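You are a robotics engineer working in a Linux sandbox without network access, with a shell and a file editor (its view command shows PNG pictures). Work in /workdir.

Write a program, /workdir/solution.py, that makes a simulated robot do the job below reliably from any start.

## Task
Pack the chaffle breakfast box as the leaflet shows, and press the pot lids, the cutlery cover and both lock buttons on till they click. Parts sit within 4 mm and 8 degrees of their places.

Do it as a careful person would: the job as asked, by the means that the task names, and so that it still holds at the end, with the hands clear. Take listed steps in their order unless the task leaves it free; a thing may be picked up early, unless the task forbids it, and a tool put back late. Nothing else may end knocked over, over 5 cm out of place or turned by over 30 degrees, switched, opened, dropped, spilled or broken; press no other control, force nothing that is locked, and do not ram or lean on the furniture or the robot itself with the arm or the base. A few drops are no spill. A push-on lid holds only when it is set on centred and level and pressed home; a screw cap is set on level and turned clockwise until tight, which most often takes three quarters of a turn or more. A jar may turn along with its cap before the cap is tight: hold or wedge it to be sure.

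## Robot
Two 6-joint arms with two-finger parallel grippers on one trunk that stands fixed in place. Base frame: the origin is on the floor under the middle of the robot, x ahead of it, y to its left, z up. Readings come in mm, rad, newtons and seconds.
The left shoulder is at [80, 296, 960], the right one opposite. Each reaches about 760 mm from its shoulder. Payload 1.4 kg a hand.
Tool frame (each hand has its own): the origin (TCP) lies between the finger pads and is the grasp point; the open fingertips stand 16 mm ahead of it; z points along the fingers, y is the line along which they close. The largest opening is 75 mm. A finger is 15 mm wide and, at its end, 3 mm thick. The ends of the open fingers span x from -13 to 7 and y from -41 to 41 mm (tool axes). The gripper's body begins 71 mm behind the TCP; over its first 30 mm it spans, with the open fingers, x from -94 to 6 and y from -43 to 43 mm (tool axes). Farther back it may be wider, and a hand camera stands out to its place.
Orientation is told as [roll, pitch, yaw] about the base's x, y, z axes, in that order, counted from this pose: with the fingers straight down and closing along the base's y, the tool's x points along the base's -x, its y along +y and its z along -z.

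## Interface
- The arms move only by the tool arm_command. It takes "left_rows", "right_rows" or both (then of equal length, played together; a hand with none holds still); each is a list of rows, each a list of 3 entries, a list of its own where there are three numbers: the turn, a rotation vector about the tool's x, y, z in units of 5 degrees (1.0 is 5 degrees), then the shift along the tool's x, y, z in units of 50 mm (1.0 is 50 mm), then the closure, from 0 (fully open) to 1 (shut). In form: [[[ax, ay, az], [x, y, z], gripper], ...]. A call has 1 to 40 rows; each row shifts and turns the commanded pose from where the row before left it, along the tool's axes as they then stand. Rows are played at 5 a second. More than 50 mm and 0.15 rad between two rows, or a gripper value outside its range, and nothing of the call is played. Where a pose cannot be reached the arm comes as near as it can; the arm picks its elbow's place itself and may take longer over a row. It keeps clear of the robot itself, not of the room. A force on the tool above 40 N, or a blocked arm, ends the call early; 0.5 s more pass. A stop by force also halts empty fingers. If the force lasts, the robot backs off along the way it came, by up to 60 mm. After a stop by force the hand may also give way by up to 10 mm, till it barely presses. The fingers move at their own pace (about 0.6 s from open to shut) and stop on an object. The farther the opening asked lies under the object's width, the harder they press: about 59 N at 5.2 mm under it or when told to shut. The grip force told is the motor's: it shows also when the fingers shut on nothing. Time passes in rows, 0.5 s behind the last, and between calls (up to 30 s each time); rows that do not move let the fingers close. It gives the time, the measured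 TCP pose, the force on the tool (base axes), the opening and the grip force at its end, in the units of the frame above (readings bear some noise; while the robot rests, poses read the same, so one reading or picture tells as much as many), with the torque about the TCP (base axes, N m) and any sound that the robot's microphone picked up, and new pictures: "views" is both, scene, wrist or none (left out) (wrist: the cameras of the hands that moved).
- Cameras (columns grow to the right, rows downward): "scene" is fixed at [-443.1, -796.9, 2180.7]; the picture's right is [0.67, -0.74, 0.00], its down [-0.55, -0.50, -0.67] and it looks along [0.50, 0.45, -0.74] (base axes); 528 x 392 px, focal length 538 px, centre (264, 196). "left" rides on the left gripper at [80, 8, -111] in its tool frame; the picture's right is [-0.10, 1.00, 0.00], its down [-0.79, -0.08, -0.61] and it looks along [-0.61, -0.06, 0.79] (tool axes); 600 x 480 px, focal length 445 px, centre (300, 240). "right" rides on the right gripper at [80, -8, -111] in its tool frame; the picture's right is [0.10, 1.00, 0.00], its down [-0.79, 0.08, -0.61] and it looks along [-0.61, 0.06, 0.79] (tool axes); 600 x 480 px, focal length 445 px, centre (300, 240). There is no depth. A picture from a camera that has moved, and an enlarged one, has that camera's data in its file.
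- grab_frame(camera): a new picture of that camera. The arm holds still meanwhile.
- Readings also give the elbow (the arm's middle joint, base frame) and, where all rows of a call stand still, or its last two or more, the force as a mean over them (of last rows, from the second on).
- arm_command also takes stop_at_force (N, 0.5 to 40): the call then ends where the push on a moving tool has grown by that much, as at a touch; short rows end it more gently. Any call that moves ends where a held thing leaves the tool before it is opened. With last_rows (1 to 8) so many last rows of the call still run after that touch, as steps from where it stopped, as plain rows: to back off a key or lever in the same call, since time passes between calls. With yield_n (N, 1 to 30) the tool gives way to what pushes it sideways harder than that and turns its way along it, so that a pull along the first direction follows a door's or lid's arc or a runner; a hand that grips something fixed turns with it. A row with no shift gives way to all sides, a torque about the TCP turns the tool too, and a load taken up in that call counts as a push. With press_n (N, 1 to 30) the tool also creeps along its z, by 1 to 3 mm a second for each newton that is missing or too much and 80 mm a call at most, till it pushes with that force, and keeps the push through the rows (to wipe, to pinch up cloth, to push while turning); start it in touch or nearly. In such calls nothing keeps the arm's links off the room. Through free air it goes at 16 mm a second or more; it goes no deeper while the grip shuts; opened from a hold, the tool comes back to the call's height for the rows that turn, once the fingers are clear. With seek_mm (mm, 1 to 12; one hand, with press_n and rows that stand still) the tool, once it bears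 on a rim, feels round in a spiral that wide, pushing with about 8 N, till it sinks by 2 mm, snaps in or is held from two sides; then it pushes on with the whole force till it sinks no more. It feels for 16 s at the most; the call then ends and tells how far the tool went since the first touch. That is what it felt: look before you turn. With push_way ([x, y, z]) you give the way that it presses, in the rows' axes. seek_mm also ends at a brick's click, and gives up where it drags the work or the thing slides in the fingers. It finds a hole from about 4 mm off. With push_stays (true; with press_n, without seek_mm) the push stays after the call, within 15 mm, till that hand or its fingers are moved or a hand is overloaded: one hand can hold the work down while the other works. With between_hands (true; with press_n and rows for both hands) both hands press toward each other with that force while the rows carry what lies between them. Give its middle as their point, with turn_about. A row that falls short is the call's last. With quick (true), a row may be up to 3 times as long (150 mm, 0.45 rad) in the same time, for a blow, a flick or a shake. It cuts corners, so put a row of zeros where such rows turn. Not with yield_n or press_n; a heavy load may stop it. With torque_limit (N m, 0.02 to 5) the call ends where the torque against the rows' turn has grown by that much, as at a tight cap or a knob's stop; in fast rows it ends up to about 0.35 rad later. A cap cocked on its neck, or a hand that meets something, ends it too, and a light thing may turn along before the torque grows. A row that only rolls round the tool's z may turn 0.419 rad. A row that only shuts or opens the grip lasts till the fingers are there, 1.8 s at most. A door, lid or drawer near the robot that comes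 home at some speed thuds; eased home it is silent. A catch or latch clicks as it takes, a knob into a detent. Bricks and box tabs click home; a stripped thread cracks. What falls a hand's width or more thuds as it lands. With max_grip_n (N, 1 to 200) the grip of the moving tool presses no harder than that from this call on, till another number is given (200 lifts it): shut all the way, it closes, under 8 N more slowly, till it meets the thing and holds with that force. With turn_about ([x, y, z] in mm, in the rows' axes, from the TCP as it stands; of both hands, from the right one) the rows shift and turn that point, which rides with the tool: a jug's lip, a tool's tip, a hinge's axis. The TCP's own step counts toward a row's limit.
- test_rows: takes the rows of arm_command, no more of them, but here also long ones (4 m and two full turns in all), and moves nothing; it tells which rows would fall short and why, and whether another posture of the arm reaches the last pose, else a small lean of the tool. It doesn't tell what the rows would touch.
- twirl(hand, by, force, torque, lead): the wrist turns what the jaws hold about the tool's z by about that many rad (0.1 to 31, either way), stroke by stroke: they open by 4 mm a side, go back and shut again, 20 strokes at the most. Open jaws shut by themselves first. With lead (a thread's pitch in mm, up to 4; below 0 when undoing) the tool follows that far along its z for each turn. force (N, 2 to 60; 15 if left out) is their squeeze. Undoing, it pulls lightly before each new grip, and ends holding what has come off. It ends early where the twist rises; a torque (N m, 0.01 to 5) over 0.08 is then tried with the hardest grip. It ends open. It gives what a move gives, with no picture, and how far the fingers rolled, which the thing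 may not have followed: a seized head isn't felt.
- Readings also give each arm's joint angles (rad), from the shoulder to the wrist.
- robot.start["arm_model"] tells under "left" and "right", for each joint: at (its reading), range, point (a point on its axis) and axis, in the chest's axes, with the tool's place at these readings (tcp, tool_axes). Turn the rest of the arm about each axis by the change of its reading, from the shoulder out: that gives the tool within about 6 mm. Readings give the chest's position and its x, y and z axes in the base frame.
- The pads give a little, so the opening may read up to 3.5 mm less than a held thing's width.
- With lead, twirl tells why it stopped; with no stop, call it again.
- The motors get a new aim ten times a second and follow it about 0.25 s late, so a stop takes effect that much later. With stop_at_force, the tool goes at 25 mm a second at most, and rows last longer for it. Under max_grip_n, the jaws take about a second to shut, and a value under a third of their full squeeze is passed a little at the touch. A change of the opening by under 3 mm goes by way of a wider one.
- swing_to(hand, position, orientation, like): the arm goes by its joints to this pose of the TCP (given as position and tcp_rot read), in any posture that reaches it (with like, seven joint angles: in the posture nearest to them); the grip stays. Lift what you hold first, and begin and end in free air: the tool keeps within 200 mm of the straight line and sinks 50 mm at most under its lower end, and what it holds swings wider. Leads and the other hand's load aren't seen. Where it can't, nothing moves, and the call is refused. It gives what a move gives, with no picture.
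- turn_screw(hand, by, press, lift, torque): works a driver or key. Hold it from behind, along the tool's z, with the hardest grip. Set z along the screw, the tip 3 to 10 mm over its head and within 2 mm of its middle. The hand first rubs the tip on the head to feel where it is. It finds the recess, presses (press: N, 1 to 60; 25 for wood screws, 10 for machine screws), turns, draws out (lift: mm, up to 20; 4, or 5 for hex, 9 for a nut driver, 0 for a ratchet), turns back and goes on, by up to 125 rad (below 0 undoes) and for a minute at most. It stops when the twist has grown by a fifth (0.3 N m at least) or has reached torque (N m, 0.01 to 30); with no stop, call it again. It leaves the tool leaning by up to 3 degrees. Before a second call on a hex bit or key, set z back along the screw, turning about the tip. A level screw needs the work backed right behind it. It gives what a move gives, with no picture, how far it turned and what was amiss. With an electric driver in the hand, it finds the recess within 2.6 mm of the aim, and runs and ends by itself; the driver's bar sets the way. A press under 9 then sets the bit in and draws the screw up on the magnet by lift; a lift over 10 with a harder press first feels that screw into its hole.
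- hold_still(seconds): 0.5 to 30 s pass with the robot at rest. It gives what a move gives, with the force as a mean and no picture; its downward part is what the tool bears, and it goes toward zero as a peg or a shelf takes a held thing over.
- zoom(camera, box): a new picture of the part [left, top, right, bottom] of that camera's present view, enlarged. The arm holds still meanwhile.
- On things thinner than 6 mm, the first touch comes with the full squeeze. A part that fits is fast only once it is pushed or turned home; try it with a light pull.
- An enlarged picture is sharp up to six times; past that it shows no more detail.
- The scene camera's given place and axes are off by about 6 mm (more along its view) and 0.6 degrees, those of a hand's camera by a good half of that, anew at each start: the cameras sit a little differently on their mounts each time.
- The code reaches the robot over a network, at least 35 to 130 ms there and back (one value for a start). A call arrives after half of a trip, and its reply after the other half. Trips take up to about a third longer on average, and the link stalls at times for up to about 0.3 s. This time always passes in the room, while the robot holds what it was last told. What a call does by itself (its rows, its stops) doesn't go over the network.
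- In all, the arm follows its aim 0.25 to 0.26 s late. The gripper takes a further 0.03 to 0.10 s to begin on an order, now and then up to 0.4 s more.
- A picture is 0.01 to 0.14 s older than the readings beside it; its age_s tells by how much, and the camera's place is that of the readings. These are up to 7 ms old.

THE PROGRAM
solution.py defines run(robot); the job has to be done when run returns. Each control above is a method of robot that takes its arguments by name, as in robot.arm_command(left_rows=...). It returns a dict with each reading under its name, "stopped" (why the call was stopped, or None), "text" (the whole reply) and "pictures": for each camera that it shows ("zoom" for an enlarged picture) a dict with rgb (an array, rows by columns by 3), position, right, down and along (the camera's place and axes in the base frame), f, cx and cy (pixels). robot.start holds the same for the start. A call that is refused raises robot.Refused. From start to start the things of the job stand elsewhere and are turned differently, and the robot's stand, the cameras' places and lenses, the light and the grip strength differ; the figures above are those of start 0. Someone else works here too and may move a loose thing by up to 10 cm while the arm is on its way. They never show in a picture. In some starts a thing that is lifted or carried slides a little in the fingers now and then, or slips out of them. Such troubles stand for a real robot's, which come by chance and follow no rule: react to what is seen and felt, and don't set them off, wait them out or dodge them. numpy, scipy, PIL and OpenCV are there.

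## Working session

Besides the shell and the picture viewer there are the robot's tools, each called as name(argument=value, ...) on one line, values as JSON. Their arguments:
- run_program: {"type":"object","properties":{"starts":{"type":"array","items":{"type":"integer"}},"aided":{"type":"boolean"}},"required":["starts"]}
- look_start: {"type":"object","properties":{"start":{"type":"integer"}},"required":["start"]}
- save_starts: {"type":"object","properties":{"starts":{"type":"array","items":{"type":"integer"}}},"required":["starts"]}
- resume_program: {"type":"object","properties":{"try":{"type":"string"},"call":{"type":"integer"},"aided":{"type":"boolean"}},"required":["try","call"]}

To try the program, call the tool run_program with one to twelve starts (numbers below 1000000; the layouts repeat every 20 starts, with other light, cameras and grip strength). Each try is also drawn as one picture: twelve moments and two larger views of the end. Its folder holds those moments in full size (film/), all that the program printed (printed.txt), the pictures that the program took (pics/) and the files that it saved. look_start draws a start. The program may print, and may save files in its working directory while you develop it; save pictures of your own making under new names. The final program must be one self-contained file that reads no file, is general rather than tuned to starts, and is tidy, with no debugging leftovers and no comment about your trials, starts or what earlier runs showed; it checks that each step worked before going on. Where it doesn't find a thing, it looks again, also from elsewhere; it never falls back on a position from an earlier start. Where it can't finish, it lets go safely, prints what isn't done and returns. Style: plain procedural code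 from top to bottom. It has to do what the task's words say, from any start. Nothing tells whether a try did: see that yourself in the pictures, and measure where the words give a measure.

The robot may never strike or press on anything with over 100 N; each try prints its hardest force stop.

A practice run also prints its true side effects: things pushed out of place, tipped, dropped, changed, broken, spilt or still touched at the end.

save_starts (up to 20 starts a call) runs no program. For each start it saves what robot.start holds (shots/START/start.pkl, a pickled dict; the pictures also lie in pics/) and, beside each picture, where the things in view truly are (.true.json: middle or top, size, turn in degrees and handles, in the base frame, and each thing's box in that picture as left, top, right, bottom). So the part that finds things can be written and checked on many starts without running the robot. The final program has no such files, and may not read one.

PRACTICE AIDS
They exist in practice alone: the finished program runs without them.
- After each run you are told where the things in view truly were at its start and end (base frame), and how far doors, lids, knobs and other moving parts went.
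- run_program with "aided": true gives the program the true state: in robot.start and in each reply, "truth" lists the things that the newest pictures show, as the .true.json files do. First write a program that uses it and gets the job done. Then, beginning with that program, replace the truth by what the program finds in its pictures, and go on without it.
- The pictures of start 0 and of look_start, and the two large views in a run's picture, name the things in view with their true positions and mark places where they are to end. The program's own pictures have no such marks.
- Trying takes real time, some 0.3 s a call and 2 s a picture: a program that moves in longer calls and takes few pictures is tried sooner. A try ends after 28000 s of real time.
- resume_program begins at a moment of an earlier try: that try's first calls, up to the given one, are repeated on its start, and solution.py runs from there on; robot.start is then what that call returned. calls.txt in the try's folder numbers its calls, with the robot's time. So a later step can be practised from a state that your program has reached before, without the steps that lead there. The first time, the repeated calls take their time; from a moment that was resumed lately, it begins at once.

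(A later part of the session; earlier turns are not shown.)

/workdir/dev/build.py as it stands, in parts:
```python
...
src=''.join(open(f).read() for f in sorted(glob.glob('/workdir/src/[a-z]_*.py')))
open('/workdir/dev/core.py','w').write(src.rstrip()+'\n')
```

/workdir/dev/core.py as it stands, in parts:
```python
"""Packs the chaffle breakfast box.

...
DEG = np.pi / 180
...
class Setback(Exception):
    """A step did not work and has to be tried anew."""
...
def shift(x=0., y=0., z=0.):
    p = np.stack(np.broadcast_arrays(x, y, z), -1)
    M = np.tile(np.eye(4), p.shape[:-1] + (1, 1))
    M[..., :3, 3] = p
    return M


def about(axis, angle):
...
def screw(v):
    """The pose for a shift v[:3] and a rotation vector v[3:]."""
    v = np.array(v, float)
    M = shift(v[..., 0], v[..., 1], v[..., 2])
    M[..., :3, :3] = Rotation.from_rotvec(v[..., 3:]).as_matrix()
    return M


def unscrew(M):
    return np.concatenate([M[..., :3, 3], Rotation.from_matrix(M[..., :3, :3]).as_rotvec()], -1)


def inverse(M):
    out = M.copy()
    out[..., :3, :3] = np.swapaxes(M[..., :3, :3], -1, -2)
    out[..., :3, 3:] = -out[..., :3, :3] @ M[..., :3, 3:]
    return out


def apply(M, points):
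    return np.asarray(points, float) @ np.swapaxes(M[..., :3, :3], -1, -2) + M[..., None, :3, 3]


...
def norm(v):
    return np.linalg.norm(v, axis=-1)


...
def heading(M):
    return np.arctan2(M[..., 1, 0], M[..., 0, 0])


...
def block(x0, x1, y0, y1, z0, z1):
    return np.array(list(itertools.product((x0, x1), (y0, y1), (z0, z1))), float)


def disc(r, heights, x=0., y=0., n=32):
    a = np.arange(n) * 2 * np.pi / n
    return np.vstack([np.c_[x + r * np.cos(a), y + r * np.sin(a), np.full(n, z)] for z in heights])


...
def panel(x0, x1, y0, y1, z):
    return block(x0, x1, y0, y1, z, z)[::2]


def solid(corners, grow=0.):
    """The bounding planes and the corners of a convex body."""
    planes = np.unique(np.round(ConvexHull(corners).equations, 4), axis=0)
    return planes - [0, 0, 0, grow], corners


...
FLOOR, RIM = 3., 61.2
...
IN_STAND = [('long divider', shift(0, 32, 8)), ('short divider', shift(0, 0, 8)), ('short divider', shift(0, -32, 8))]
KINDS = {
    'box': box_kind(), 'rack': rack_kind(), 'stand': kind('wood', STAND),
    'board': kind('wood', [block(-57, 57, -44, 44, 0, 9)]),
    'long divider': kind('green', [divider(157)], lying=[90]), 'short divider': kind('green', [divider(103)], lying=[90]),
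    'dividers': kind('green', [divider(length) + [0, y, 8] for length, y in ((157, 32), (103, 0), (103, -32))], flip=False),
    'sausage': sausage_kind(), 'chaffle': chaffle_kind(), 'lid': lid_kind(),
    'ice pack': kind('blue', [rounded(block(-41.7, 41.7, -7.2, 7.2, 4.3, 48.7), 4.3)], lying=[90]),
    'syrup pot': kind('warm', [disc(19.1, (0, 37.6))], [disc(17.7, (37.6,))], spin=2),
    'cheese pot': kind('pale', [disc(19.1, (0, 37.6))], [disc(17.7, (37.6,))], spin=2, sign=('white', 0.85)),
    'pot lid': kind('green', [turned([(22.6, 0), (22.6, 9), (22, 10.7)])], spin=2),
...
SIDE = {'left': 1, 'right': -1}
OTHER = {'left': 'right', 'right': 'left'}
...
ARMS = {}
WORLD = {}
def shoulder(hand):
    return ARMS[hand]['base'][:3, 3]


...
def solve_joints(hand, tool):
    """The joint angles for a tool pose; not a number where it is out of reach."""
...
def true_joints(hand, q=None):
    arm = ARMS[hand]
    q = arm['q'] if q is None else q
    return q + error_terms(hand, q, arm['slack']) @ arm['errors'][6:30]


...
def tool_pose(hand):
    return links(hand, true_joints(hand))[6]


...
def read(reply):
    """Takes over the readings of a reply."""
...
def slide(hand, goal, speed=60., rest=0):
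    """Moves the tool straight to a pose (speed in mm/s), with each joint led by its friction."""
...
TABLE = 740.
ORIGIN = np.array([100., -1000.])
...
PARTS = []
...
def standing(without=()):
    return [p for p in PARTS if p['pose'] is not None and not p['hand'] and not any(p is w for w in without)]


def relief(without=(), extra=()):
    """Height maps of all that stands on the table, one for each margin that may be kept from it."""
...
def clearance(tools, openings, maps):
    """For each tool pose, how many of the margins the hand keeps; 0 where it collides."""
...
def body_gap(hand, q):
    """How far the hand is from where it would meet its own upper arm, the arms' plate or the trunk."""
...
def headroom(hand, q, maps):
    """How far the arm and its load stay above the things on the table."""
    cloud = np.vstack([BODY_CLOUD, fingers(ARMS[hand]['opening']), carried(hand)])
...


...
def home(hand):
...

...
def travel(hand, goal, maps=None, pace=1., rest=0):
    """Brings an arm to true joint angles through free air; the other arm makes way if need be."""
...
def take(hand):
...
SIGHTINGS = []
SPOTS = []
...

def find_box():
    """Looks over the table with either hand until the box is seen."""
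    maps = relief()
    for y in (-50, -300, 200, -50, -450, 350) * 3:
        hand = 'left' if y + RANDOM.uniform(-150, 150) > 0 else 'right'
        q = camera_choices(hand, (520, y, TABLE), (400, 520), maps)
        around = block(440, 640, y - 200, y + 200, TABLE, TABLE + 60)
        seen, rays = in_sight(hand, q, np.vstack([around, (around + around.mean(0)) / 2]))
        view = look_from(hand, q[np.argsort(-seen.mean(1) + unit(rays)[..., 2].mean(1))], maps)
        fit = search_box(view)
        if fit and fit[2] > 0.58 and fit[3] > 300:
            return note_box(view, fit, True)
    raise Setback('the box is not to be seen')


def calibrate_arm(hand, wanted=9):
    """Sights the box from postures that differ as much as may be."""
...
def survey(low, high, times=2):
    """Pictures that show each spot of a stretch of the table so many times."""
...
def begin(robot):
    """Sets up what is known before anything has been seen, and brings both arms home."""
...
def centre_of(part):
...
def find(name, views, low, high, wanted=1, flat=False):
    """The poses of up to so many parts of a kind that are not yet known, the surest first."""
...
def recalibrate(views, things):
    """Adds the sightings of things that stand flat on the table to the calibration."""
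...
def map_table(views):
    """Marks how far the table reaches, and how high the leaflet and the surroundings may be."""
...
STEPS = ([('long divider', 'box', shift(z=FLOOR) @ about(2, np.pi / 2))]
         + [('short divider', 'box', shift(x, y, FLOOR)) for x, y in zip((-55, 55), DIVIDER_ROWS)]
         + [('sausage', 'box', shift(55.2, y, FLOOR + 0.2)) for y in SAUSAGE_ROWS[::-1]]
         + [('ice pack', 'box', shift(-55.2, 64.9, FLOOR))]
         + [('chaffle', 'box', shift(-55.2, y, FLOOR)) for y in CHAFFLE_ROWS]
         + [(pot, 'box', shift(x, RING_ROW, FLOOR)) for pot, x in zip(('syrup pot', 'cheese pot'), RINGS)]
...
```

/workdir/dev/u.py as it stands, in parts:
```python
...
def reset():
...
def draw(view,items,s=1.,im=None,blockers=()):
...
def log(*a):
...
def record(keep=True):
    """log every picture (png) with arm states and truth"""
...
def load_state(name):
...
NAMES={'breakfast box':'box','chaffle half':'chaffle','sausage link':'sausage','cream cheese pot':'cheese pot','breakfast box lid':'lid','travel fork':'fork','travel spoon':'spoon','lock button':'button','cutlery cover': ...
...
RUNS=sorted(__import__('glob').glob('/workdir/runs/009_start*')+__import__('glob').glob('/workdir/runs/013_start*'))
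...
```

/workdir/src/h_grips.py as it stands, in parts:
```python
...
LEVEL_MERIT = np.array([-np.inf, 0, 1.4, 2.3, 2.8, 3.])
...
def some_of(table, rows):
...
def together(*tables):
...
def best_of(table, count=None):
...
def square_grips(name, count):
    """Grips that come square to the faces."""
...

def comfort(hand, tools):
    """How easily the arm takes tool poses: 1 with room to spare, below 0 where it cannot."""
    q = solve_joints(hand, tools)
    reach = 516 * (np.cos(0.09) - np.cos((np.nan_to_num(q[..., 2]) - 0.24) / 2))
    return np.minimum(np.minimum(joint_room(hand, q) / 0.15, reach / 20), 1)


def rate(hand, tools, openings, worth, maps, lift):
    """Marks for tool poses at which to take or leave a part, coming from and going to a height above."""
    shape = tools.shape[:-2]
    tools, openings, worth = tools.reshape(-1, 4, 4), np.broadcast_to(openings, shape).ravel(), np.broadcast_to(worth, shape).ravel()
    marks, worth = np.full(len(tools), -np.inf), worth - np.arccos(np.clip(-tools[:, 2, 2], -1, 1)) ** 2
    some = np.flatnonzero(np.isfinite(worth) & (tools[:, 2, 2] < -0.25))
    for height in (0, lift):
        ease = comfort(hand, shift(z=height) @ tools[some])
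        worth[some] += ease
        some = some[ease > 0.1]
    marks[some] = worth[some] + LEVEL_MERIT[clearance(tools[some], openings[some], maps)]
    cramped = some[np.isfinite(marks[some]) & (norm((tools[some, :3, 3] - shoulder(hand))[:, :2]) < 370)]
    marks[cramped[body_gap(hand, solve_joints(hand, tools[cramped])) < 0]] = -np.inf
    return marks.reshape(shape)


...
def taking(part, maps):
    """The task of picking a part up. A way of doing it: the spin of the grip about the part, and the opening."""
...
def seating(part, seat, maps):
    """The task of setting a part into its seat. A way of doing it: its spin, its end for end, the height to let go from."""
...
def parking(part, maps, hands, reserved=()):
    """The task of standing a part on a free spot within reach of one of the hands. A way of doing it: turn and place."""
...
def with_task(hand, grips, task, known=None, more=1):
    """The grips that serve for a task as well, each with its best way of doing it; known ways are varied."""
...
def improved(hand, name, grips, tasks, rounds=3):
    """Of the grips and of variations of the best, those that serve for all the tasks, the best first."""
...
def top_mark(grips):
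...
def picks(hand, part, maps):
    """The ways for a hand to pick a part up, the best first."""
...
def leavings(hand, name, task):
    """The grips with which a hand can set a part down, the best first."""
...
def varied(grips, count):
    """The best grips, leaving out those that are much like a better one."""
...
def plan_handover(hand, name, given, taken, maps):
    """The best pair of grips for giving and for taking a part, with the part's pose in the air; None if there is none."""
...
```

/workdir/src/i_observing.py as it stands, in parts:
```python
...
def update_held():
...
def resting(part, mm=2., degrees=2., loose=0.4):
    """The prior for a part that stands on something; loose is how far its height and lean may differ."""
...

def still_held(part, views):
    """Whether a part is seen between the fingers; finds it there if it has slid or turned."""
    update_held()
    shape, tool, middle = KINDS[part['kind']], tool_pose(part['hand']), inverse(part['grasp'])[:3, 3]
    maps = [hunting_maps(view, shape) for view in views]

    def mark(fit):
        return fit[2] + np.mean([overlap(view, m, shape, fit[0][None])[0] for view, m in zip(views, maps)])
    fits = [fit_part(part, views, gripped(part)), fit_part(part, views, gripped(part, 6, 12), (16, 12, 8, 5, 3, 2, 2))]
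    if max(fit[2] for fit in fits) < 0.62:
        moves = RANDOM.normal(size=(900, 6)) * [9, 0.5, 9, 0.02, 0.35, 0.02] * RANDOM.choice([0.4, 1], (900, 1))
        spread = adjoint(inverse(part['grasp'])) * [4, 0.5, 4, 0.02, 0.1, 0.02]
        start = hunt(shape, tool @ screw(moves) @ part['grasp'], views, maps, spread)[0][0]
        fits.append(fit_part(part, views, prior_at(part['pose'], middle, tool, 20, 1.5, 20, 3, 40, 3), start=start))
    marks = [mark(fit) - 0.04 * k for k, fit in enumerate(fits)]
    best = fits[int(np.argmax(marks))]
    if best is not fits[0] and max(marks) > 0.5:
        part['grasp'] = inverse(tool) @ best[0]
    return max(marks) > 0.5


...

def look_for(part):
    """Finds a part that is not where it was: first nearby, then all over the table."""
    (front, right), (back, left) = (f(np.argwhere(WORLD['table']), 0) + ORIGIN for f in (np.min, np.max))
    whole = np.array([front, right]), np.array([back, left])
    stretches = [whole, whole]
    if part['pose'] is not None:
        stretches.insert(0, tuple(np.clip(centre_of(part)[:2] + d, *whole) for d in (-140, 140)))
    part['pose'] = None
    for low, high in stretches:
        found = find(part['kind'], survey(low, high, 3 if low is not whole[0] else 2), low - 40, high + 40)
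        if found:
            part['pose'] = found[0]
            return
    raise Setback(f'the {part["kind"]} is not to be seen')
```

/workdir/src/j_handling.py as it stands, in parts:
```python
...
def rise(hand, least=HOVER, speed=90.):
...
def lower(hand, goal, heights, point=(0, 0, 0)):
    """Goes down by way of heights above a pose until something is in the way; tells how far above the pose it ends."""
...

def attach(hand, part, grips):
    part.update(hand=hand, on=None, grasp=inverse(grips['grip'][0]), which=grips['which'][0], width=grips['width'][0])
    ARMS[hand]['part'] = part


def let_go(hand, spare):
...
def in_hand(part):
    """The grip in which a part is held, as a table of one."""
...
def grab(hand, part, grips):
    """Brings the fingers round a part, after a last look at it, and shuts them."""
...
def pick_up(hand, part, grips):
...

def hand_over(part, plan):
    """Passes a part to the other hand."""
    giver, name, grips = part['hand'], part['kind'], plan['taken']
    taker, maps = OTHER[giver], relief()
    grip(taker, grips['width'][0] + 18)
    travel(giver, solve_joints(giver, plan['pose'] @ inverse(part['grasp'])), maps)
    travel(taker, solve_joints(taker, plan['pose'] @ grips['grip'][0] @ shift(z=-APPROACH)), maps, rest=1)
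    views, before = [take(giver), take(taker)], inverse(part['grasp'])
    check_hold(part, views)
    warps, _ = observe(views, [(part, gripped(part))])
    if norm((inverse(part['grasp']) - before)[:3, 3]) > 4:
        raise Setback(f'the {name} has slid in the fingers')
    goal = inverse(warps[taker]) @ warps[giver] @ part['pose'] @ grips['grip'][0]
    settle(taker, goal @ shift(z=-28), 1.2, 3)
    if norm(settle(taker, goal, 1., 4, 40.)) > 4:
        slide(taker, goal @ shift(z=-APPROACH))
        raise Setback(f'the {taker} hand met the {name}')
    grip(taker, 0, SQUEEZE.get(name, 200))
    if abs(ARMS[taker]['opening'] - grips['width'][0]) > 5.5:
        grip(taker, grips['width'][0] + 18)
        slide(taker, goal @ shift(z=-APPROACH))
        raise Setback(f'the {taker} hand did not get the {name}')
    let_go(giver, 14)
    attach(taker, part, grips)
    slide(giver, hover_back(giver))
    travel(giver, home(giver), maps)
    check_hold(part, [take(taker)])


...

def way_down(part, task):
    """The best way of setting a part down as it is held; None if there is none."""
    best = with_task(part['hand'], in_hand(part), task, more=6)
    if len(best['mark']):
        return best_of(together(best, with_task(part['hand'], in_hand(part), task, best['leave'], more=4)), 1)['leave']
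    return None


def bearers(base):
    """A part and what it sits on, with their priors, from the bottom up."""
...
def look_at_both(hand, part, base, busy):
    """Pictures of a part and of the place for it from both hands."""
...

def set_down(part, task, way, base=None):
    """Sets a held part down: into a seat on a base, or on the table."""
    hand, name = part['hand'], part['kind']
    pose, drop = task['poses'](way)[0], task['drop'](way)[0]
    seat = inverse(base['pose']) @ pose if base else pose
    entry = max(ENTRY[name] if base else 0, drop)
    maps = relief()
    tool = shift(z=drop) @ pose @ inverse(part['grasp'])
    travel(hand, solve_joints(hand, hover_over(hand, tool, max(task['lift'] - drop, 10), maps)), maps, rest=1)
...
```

```bash
cd /workdir; python3 - <<'E'
s=open('src/h_grips.py').read()
s=s.replace('''def comfort(hand, tools):
    """How easily the arm takes tool poses: 1 with room to spare, below 0 where it cannot."""
    q = solve_joints(hand, tools)
''','''def comfort(hand, tools, q=None):
    """How easily the arm takes tool poses: 1 with room to spare, below 0 where it cannot."""
    q = solve_joints(hand, tools) if q is None else q
''')
s=s.replace('''    for height in (0, lift):
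        ease = comfort(hand, shift(z=height) @ tools[some])
        worth[some] += ease
        some = some[ease > 0.1]
    marks[some] = worth[some] + LEVEL_MERIT[clearance(tools[some], openings[some], maps)]
    cramped = some[np.isfinite(marks[some]) & (norm((tools[some, :3, 3] - shoulder(hand))[:, :2]) < 370)]
    marks[cramped[body_gap(hand, solve_joints(hand, tools[cramped])) < 0]] = -np.inf
''','''    for height in (lift, 0):
        q = solve_joints(hand, shift(z=height) @ tools[some])
        ease = comfort(hand, None, q)
        worth[some] += ease
        some, q = some[ease > 0.1], q[ease > 0.1]
    marks[some] = worth[some] + LEVEL_MERIT[clearance(tools[some], openings[some], maps)] - 0.12 * abs(q - true_joints(hand))[:, 5]
    cramped = np.isfinite(marks[some]) & (norm((tools[some, :3, 3] - shoulder(hand))[:, :2]) < 370)
    marks[some[cramped][body_gap(hand, q[cramped]) < 0]] = -np.inf
''')
open('src/h_grips.py','w').write(s)
s=open('src/b_models.py').read()
s=s.replace("[disc(17.7, (37.6,))], spin=2),","[disc(17.7, (37.6,))], spin=2, full=True),").replace("spin=2, sign=('white', 0.85))","spin=2, full=True, sign=('white', 0.85))")
open('src/b_models.py','w').write(s)
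s=open('src/j_handling.py').read()
s=s.replace('''def attach(hand, part, grips):
    part.update(hand=hand, on=None, grasp=inverse(grips['grip'][0]), which=grips['which'][0], width=grips['width'][0])
    ARMS[hand]['part'] = part
''','''def attach(hand, part, grips, grasp):
    """Notes that a hand holds a part; of the turns that leave the part alike, it is taken to be upright to the hand."""
    grasps = grasp @ KINDS[part['kind']]['alike']
    part.update(hand=hand, on=None, grasp=grasps[grasps[:, 2, 2].round(3).argmin()], which=grips['which'][0], width=grips['width'][0])
    ARMS[hand]['part'] = part
''')
s=s.replace('''    attach(hand, part, grips)
    aligned = inverse(grips['grip'][0]) @ grips['tool'][0]
    part['grasp'] = inverse(tool_pose(hand)) @ goal @ aligned @ inverse(on_part)
    part['grasp'][1, 3] -= (inverse(tool_pose(hand)) @ goal)[1, 3]
''','''    miss = screw(unscrew(inverse(tool_pose(hand)) @ goal) * [1, 0, 1, 0, 1, 0])
    attach(hand, part, grips, miss @ inverse(grips['grip'][0]) @ grips['tool'][0] @ inverse(on_part))
''')
s=s.replace("    attach(taker, part, grips)\n","    attach(taker, part, grips, inverse(grips['grip'][0]))\n")
s=s.replace('''    """The best way of setting a part down as it is held; None if there is none."""
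    best = with_task(part['hand'], in_hand(part), task, more=6)
    if len(best['mark']):
        return best_of(together(best, with_task(part['hand'], in_hand(part), task, best['leave'], more=4)), 1)['leave']
    return None
''','''    """The best way of setting a part down as it is held, in a table that is empty if there is none."""
    best = with_task(part['hand'], in_hand(part), task, more=6)
    if len(best['mark']):
        best = together(best, with_task(part['hand'], in_hand(part), task, best['leave'], more=4))
    return best_of(best, 1)
''')
open('src/j_handling.py','w').write(s)
s=open('src/k_job.py').read()
s+='''FLAT = ('dividers', 'lid', 'ice pack', 'rack', 'cover', 'board', 'cheese pot', 'syrup pot', 'fork', 'spoon', 'pot lid', 'button')
FIXED = ('rack', 'board', 'stand')


def lacking(name):
    return max(sum(step[0] == name for step in STEPS), 1) - sum(part['kind'] == name for part in PARTS)


def take_stock():
    """Looks over the table and finds all that is on it."""
    y = WORLD['box']['pose'][1, 3]
    views = survey((260, y - 520), (830, y + 600))
    map_table(views)
    low, high = table_corners()
    for names, flat in ((FLAT, True), (('ice pack', 'chaffle', 'sausage'), False)):
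        for name in filter(lacking, names):
            PARTS.extend(dict(kind=name, pose=pose, hand=None) for pose in find(name, views, low - 40, high + 40, lacking(name), flat))
        if flat:
            recalibrate(views, list(PARTS))
    for stand in [part for part in PARTS if part['kind'] == 'dividers']:
        stand['kind'] = 'stand'
        PARTS.extend(dict(kind=name, pose=stand['pose'] @ pose, hand=None) for name, pose in IN_STAND)
    for name, _, _ in STEPS:
        if lacking(name):
            PARTS.append(dict(kind=name, pose=None, hand=None))
            look_for(PARTS[-1])


def hands_for(pose):
    return [hand for hand in SIDE if norm((pose[:3, 3] - shoulder(hand))[:2]) < 800]


def choose_pick(part, task):
    """The hand and the grip for picking a part up: one that can set it down too, or else pass it on."""
    name, maps, options = part['kind'], relief(), []
    taken = {hand: leavings(hand, name, task) for hand in SIDE}
    for hand in hands_for(part['pose']):
        grips = picks(hand, part, maps)
        if len(grips['mark']):
            options.append((top_mark(grips) - 20, hand, grips))
            if len(taken[hand]['mark']):
                both = improved(hand, name, varied(grips, 250), [taking(part, maps), task])
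                options.append((top_mark(both), hand, both))
    for mark, hand, grips in list(options):
        hope = mark + 20 + top_mark(taken[OTHER[hand]]) - 8
        if 'leave' not in grips and hope > max(option[0] for option in options) and KINDS[name]['size'][0] > 60:
            plan = plan_handover(hand, name, grips, taken[OTHER[hand]], maps)
            if plan:
                options.append((plan['mark'] - 9.5, hand, plan['given']))
    if not options:
        raise Setback(f'no hand can get hold of the {name}')
    _, hand, grips = max(options, key=lambda option: option[0])
    return hand, some_of(grips, [0])


def change_grip(part, task, direct):
    """Passes a held part on, or stands it on the table, if that makes for a better grip; tells whether it did."""
    hand, name, maps = part['hand'], part['kind'], relief()
    taken, large = leavings(OTHER[hand], name, task), KINDS[name]['size'][0] > 60
    if large and top_mark(taken) - 7.5 > top_mark(direct):
        plan = plan_handover(hand, name, in_hand(part), taken, maps)
        if plan and plan['taken']['mark'][0] - 7.5 > top_mark(direct):
            hand_over(part, plan)
            return True
    if len(direct['mark']):
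        return False
    if large and not len(taken['mark']) or 'divider' in name or part['which'] and name != 'lid':
        grips = best_of(square_grips(name, 1500))
        plan = plan_handover(hand, name, in_hand(part), some_of(grips, grips['which'] == 0), maps)
        if plan:
            hand_over(part, plan)
            return True
    park = parking(part, maps, [OTHER[hand] if len(taken['mark']) else hand])
    way = way_down(part, park)
    if not len(way['mark']):
        raise Setback(f'there is no way to set the {name} down')
    set_down(part, park, way['leave'])
    return True


def recover(trouble):
    """Gets the hands clear after a setback and finds what has been lost."""
    print('setback:', trouble)
    for hand, arm in ARMS.items():
        update_held()
        if arm['part'] and arm['opening'] < arm['part']['width'] - 5.5:
            arm['part']['lost'] = True
            let_go(hand, 15)
        if headroom(hand, true_joints(hand)[None], relief())[0] < 0:
            rise(hand, 20)
    for part in PARTS:
        if part.pop('lost', False) or part['pose'] is None:
            find_box() if part is WORLD['box'] else look_for(part)


def persist(action, *arguments, tries=8):
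    """Does an action, and tries it anew after each setback."""
    trouble = None
    for _ in range(tries):
        try:
            if trouble:
                recover(trouble)
            return action(*arguments)
        except Setback as setback:
            trouble = setback
    raise trouble


def deliver(part, task_for, base=None):
    """Takes a part to where a task wants it, changing the grip on the way if need be; returns the hand that left it."""
    for _ in range(4):
        if not part['hand']:
            hand, grips = choose_pick(part, task_for(relief([part])))
            pick_up(hand, part, grips)
        hand, task = part['hand'], task_for(relief())
        way = way_down(part, task)
        if top_mark(way) > 2.5 or not change_grip(part, task, way):
            set_down(part, task, way['leave'], base)
            return hand
    raise Setback(f'no grip serves for the {part["kind"]}')


def box_goal():
    """Where the box is within easy reach with few things in the way, and those things."""
    box, others = WORLD['box']['pose'], standing([WORLD['box']])
    dx, dy = (v.ravel() for v in np.meshgrid(np.arange(0., -200, -5), np.arange(-100., 101, 10)))
    corners = apply(shift(dx, dy) @ box, panel(-55, 55, -65, 65, 0))[..., :2]
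    far = np.min([norm(corners - shoulder(hand)[:2]) for hand in SIDE], 0).max(1)
    costs = (np.maximum(far - 515, 0) / 22) ** 2 + np.hypot(dx, dy) / 300 + 0.3 * (np.hypot(dx, dy) > 0)
    costs[box[0, 3] + dx - 105 < table_corners()[0][0]] = np.inf
    shares, in_way = np.linspace(0.2, 1, 5)[:, None], []
    for part in others:
        points = apply(part['pose'], KINDS[part['kind']]['cloud'])
        local = abs(apply(inverse(shift(dx * shares, dy * shares) @ box), points)[..., :2]) - [111 + 24 * (points[:, 2].max() > TABLE + 48), 83]
        gaps = local.max(-1).min(-1)
        in_way.append((gaps.min(0) < min(6, gaps[:, dx ** 2 + dy ** 2 == 0].min() - 1)) | (gaps[-1] < (6 if part['kind'] in FIXED else 15)))
        costs += in_way[-1] * (100 if part['kind'] in FIXED or 'divider' in part['kind'] else 1 + KINDS[part['kind']]['size'][0] / 150)
    k = costs.argmin()
    return shift(dx[k], dy[k]) @ box, [part for part, hit in zip(others, in_way) if hit[k] and part['kind'] not in FIXED]


def drag_box(goal):
    """Draws the box over the table by its wall."""
    box, maps, options = WORLD['box'], relief(), []
    move = shift(*(goal - box['pose'])[:2, 3], 0.5)
    for hand in hands_for(box['pose']):
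        grips = picks(hand, box, maps)
        ease = comfort(hand, move @ box['pose'] @ grips['tool'])
        options.append((hand, best_of({**grips, 'mark': np.where(ease > 0.2, grips['mark'] + ease, -np.inf)}, 1)))
    hand, grips = max(options, key=lambda option: top_mark(option[1]))
    if not len(grips['mark']):
        raise Setback('no hand can get hold of the box')
    grab(hand, box, grips)
    try:
        slide(hand, move @ tool_pose(hand), 45.)
    finally:
        let_go(hand, 12)
        box['pose'] = shift(*box['pose'][:2, 3], TABLE) @ about(2, heading(box['pose']))
    rise(hand)
    if observe([take(hand)], [(box, resting(box, 4, 2, 0.2))])[1][0] < 0.4:
        box['lost'] = True
        raise Setback('the box has not followed the hand')


def bring_box_near():
    """Draws the box to where the arms reach into all of it, having put aside what is in the way."""
    box = WORLD['box']
    goal, in_way = box_goal()
    if norm((goal - box['pose'])[:2, 3]) < 8:
        return
    lane = [solid(np.vstack([apply(pose, block(-135, 135, -95, 95, 0, RIM)) for pose in (box['pose'], goal)]))]
    for part in in_way:
        deliver(part, lambda maps: parking(part, maps, list(SIDE), lane))
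    drag_box(goal)


def seat_error(part, seat):
    """How far (mm) and by what angle (degrees) a part is off its seat."""
    shape, pose = KINDS[part['kind']], part['on']['pose'] @ seat
    turned_by = norm(unscrew(inverse(pose) @ part['pose'] @ shape['alike'])[:, 3:]).min()
    return (centre_of(part) - apply(pose, [shape['middle']])[0]), turned_by / DEG


def pack(part, base, seat):
    """Puts a part into its seat and makes sure that it sits there."""
    hand = deliver(part, lambda maps: seating(part, base['pose'] @ seat, maps), base)
    views = look_at_both(hand, part, base, [true_joints(hand)])
    support = observe(views, bearers(base) + [(part, resting(part, 3, 4, 3))])[1][-1]
    miss, angle = seat_error(part, seat)
    if support < 0.35:
        part.update(lost=True, on=None)
        raise Setback(f'the {part["kind"]} is not in its seat')
    if norm(miss) > 3.3 or angle > 7:
        raise Setback(f'the {part["kind"]} sits {norm(miss):.1f} mm and {angle:.0f} degrees off')
    part['done'] = True


def do_step(name, on, seat):
    """One step of the leaflet, with the part of its kind that is best to be had."""
    base = next(part for part in PARTS if part['kind'] == on)
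    spare = [part for part in PARTS if part['kind'] == name and not part.get('done')]

    def distance(part):
        return min(norm(centre_of(part) - shoulder(hand)) for hand in SIDE) * (-1 if 'divider' in name else 1)
    pack(min(spare, key=lambda part: (not part['hand'], not part.get('on'), distance(part))), base, seat)
    if name == 'lid':
        lid = next(part for part in PARTS if part['kind'] == 'lid')
        lid['pose'] = lid['pose'] @ about(2, np.pi * ((inverse(base['pose']) @ lid['pose'])[0, 0] < 0))
'''
open('src/k_job.py','w').write(s)
s=open('src/i_observing.py').read()
s=s.replace('''def look_for(part):''','''def table_corners():
    return [f(np.argwhere(WORLD['table']), 0) + ORIGIN for f in (np.min, np.max)]


def look_for(part):''').replace('''    (front, right), (back, left) = (f(np.argwhere(WORLD['table']), 0) + ORIGIN for f in (np.min, np.max))
    whole = np.array([front, right]), np.array([back, left])
''','''    whole = table_corners()
''')
open('src/i_observing.py','w').write(s)
E
python3 dev/build.py; mkdir -p ck; cat > dev/drv.py <<'E'
"""development driver: logging, checkpoints, debug pictures"""
import sys; sys.path.insert(0,'/workdir/dev')
from u import *
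import core, u, functools, traceback, glob, zlib, json
START=os.getcwd().split('start')[-1]; CALLS=[0]; DEPTH=[0]
def L(*a):
    with open('log.txt','a') as f: print('%6.1f c%d p%d'%(WORLD.get('t') or 0,CALLS[0],len(u.LOG)),' '*DEPTH[0]+' '.join(x if isinstance(x,str) else '%.2f'%x if isinstance(x,float) else str(x) for x in a),file=f)
class Counting:
    def __init__(s,r): s.r=r; s.start=r.start; s.Refused=r.Refused
    def __getattr__(s,n):
        f=getattr(s.r,n)
        def g(**k):
            CALLS[0]+=1
            try: r=f(**k)
            except s.Refused as e: L('REFUSED',n,str(e)[:300]); raise
            tx=r.get('text','')
            for w in ('click','thud','sound','heard','crack'):
                if w in tx.lower(): i=tx.lower().index(w); L('SOUND',tx[max(0,i-40):i+60].replace('\n',' | ')); break
            if 'truth' in r and r['truth']: WORLD['truth']=r['truth']
            return r
        return g
def wrap(name,pre=None,post=None):
    f=getattr(core,name)
    @functools.wraps(f)
    def g(*a,**k):
        if pre: L(name,*pre(*a,**k)); DEPTH[0]+=1
        try: r=f(*a,**k)
        finally: DEPTH[0]-=bool(pre)
        if post:
            o=post(r,*a,**k)
            if o is not None: L(name+' ->',*o)
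        return r
    setattr(core,name,g)
def sd(M): v=unscrew(M); return str(np.r_[v[:3],v[3:]/DEG].round(1))
def tdesc(t): return 'lean%.0f roll%.0f'%(np.degrees(np.arccos(-t[2,2])),np.degrees(np.arcsin(abs(t[2,1]))))
def snap(views,parts,tag):
    ims=[draw(v,[(KINDS[p['kind']],p['pose'],(255,0,255) if k==len(parts)-1 else (0,255,255)) for k,p in enumerate(parts)]) for v in views]
    os.makedirs('dbg',exist_ok=True)
    for v,im in zip(views,ims): cv2.imwrite('dbg/%03d.jpg'%v.get('n',0),im[...,::-1],[cv2.IMWRITE_JPEG_QUALITY,88])
def true_rel(part):
    T=WORLD.get('truth') or []; b=[t for t in T if t['name']=='breakfast box']; box=WORLD['box']['pose']
    c=[t for t in T if NAMES.get(t['name'],t['name'])==part['kind']]
    if not b or not c: return ''
    B=shift(*b[0]['centre'][:2],740)@about(2,b[0]['yaw']*DEG); mine=apply(inverse(box),[centre_of(part)])[0]
    e=min((apply(inverse(B),[t['centre']])[0]-mine for t in c),key=norm); return 'truth-mine '+str(e.round(1))
def hooks():
    record()
    oo=core.observe
    def observe(views,things):
        core.update_held(); b=[p['pose'].copy() for p,_ in things]; r=oo(views,things)
        L('observe',*['%s s%.2f d%s'%(p['kind'],s,sd(inverse(B)@p['pose'])) for (p,_),s,B in zip(things,r[1],b)],'warp',*[sd(inverse(tool_pose(v['hand']))@r[0][v['hand']]@tool_pose(v['hand'])) for v in views[-1:]],true_rel(things[-1][0]))
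        snap(views,[p for p,_ in things],'o'); return r
    core.observe=observe
    sh=core.still_held
    def still_held(part,views):
        g=part['grasp'].copy(); r=sh(part,views); core.update_held(); snap(views,[part],'h')
        if not r or abs(g-part['grasp']).max()>0: L('still_held',r,'slid',sd(part['grasp']@inverse(g)))
        return r
    core.still_held=still_held
    wrap('grab',lambda h,p,g:(h,p['kind'],centre_of(p).round(),'mark',float(g['mark'][0]),'which',g['which'][0],'span %.0f'%g['span'][0],tdesc(p['pose']@g['tool'][0]),'at',g['grip'][0][:3,3].round(),'slant',sd(inverse(g['grip'][0])@g['tool'][0])),lambda r,h,p,g:('opening',ARMS[h]['opening']))
    wrap('set_down',lambda p,t,w,b=None:(p['hand'],p['kind'],t['poses'](w)[0][:3,3].round(),'drop',float(t['drop'](w)[0]),tdesc(t['poses'](w)[0]@inverse(p['grasp']))))
    wrap('hand_over',lambda p,plan:(p['hand'],p['kind'],plan['pose'][:3,3].round(),plan['taken']['grip'][0][:3,3].round(),'mark',float(plan['mark'])))
    wrap('look_for',lambda p:(p['kind'],),lambda r,p:(centre_of(p).round(),p['pose'][2,:3].round(2)))
    wrap('find_box',lambda:(),lambda r:(WORLD['box']['pose'][:3,3].round(),))
    wrap('recover',lambda t:('!!!',str(t)))
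    wrap('lower',None,lambda r,h,g,hs,*a:(np.round(hs,1),'left',float(r),'F',ARMS[h]['force'].round(),'xy',(tool_pose(h)-g)[:2,3].round(1)))
    wrap('settle',None,lambda r,h,g,tol=0.7,*a,**k:(r.round(1),) if norm(r)>tol*1.4 else None)
    wrap('press',lambda h,g,p:(h,),lambda r,h,g,p:(r,(apply(tool_pose(h),[p])-apply(g,[p]))[0].round(1)))
    wrap('way_down',None,lambda r,*a:(float(top_mark(r)),))
    wrap('box_goal',None,lambda r:(WORLD['box']['pose'][:2,3].round(),r[0][:2,3].round(),[p['kind'] for p in r[1]]))
    wrap('seat_error',None,lambda r,p,s:(p['kind'],r[0].round(1),float(r[1])))
def checkpoint(step):
    WORLD['step']=step; core.read(WORLD['robot'].hold_still(seconds=0.5))
    b=zlib.compress(pickle.dumps((ARMS,{k:v for k,v in WORLD.items() if k!='robot'},PARTS,SIGHTINGS,SPOTS,CALLS[0])),1)
    open('/workdir/ck/%s_%.1f.ck'%(START,WORLD['t']),'wb').write(b); L('=== CHECKPOINT step',step,'call',CALLS[0],'cpu %.0f'%time.process_time())
def restore(name):
    a,w,p,s,sp,c=pickle.loads(zlib.decompress(open(name,'rb').read())); ARMS.clear(); ARMS.update(a); WORLD.update(w); PARTS[:]=p; SIGHTINGS[:]=s; SPOTS[:]=sp; CALLS[0]=c
def setup(robot):
    hooks(); robot=Counting(robot); t=robot.start['t']
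    if t>1:
        restore(min(glob.glob('/workdir/ck/%s_*.ck'%START),key=lambda f:abs(float(f.split('_')[-1][:-3])-t))); WORLD['robot']=robot; core.read(robot.start)
    return robot
def main(robot,last=99):
    robot=setup(robot)
    try:
        if robot.start['t']<1:
            core.begin(robot); WORLD['tag']='find'; core.persist(core.find_box); WORLD['tag']='cal'
            for h in ('right','left'): core.calibrate_arm(h); core.travel(h,home(h))
            WORLD['tag']='survey'; core.take_stock(); WORLD['tag']='work'; checkpoint(-1)
        if WORLD['step']<0 and last>=0: core.persist(core.bring_box_near); checkpoint(0)
        for k in range(max(WORLD['step'],0),min(last,len(STEPS))):
            L('##### STEP',k,STEPS[k][0]); core.persist(core.do_step,*STEPS[k],tries=TRIES[0]); checkpoint(k+1)
    except Exception:
        L(traceback.format_exc()[-1500:]); print('FAILED')
TRIES=[4]
E
cat > solution.py <<'E'
import sys; sys.path.insert(0,'/workdir/dev')
import drv
def run(robot): drv.main(robot,3)
E
cd dev; cat > g5.py <<'E'
from u import *
for d in RUNS:
    reset(); load_state(d+'/state4.pkl'); t0=time.time(); g,w=box_goal(); print(d[-7:],WORLD['box']['pose'][:2,3].round(),g[:2,3].round(),[p['kind'] for p in w],'%.1f'%(time.time()-t0))
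for d in (RUNS[1],RUNS[6],RUNS[3]):
    reset(); load_state(d+'/state4.pkl'); g,w=box_goal(); box=WORLD['box']; PARTS[:]=[p for p in PARTS if not any(p is x for x in w)]; box['pose']=g
    for name,on,seat in STEPS:
        c=[p for p in PARTS if p['kind']==name and not p.get('done')]; b=[p for p in PARTS if p['kind']==on]
        if not c or not b: continue
        p=c[0]; t0=time.time(); S=b[0]['pose']@seat
        try:
            h,o=choose_pick(p,seating(p,S,relief([p]))); print('  ',name,h,'leave' in o,o['mark'].round(1),o['which'],'%.1fs'%(time.time()-t0),end=';')
        except Setback as e: print(e)
        p['pose']=S; p['done']=True
    print()
E
python3 g5.py
```

```text
start17 [ 527. -163.] [ 477. -163.] [] 1.3
_start3 [550. -44.] [480. -94.] ['pot lid', 'button', 'button'] 1.2
_start9 [ 515. -343.] [ 500. -343.] [] 1.1
_start0 [562.   8.] [412. -72.] ['cheese pot', 'syrup pot', 'pot lid', 'button'] 0.9
_start1 [582.  -0.] [462.  10.] ['syrup pot', 'pot lid', 'button'] 0.8
start10 [571. -96.] [ 491. -146.] ['cheese pot', 'syrup pot'] 0.9
_start2 [ 561. -109.] [ 506. -149.] ['spoon', 'button'] 1.0
_start4 [547.  10.] [437. -30.] ['pot lid', 'pot lid'] 0.8
_start5 [569. -95.] [ 469. -145.] ['cheese pot', 'syrup pot'] 0.8
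_start6 [574.   3.] [469.  -7.] ['syrup pot', 'pot lid', 'button'] 0.8
_start7 [567.  -2.] [477.   8.] ['syrup pot'] 0.8
_start8 [557.   0.] [477. -30.] ['syrup pot', 'button'] 0.8
   long divider left True [8.7] [0] 1.0s;   short divider left True [9.9] [0] 1.3s;   short divider left True [10.9] [0] 1.7s;   sausage left False [7.9] [0] 2.8s;   sausage left False [8.1] [0] 4.1s;   ice pack left False [-0.5] [0] 1.1s;   chaffle left True [14.5] [0] 1.3s;   chaffle left True [15.7] [0] 0.9s;   chaffle right True [16.9] [0] 1.1s;   chaffle left True [16.] [0] 0.8s;   syrup pot right True [16.2] [0] 1.5s;   cheese pot right True [16.3] [0] 1.0s;   pot lid right True [15.5] [0] 0.8s;   lid right True [16.6] [2] 0.5s;   fork right True [15.6] [0] 0.6s;   spoon right True [15.6] [0] 1.0s;   cover right True [15.] [0] 0.8s;
   long divider left True [3.8] [0] 0.9s;   short divider left True [5.3] [0] 1.2s;   short divider left False [4.] [0] 1.7s;   sausage left False [7.9] [0] 2.7s;   sausage left False [8.] [0] 2.9s;   ice pack left False [6.1] [0] 1.2s;   chaffle right True [13.7] [0] 0.9s;   chaffle left True [9.1] [0] 1.1s;   chaffle left True [15.] [0] 1.1s;   chaffle right True [16.4] [0] 1.3s;   syrup pot right True [16.2] [0] 1.8s;   cheese pot right True [16.2] [0] 1.7s;   pot lid right True [15.7] [0] 1.6s;   pot lid right True [15.2] [0] 1.3s;   lid right True [16.4] [2] 0.8s;   button right True [16.2] [0] 1.4s;   fork right True [15.4] [0] 1.0s;   cover right True [15.] [0] 0.9s;
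   long divider left True [8.9] [0] 1.4s;   short divider left True [9.3] [0] 1.2s;   short divider left True [12.1] [0] 1.4s;   sausage left True [11.4] [0] 1.5s;   sausage left False [4.4] [0] 3.6s;   ice pack left True [6.5] [0] 1.6s;   chaffle left True [16.3] [0] 0.9s;   chaffle left True [16.9] [0] 2.0s;   chaffle left False [5.6] [1] 1.7s;   chaffle left True [16.3] [0] 1.3s;   lid right True [16.5] [1] 0.8s;   button right True [16.4] [0] 1.7s;   fork right True [15.6] [0] 1.3s;   spoon right True [15.5] [0] 1.3s;   cover right True [15.] [0] 1.0s;
```

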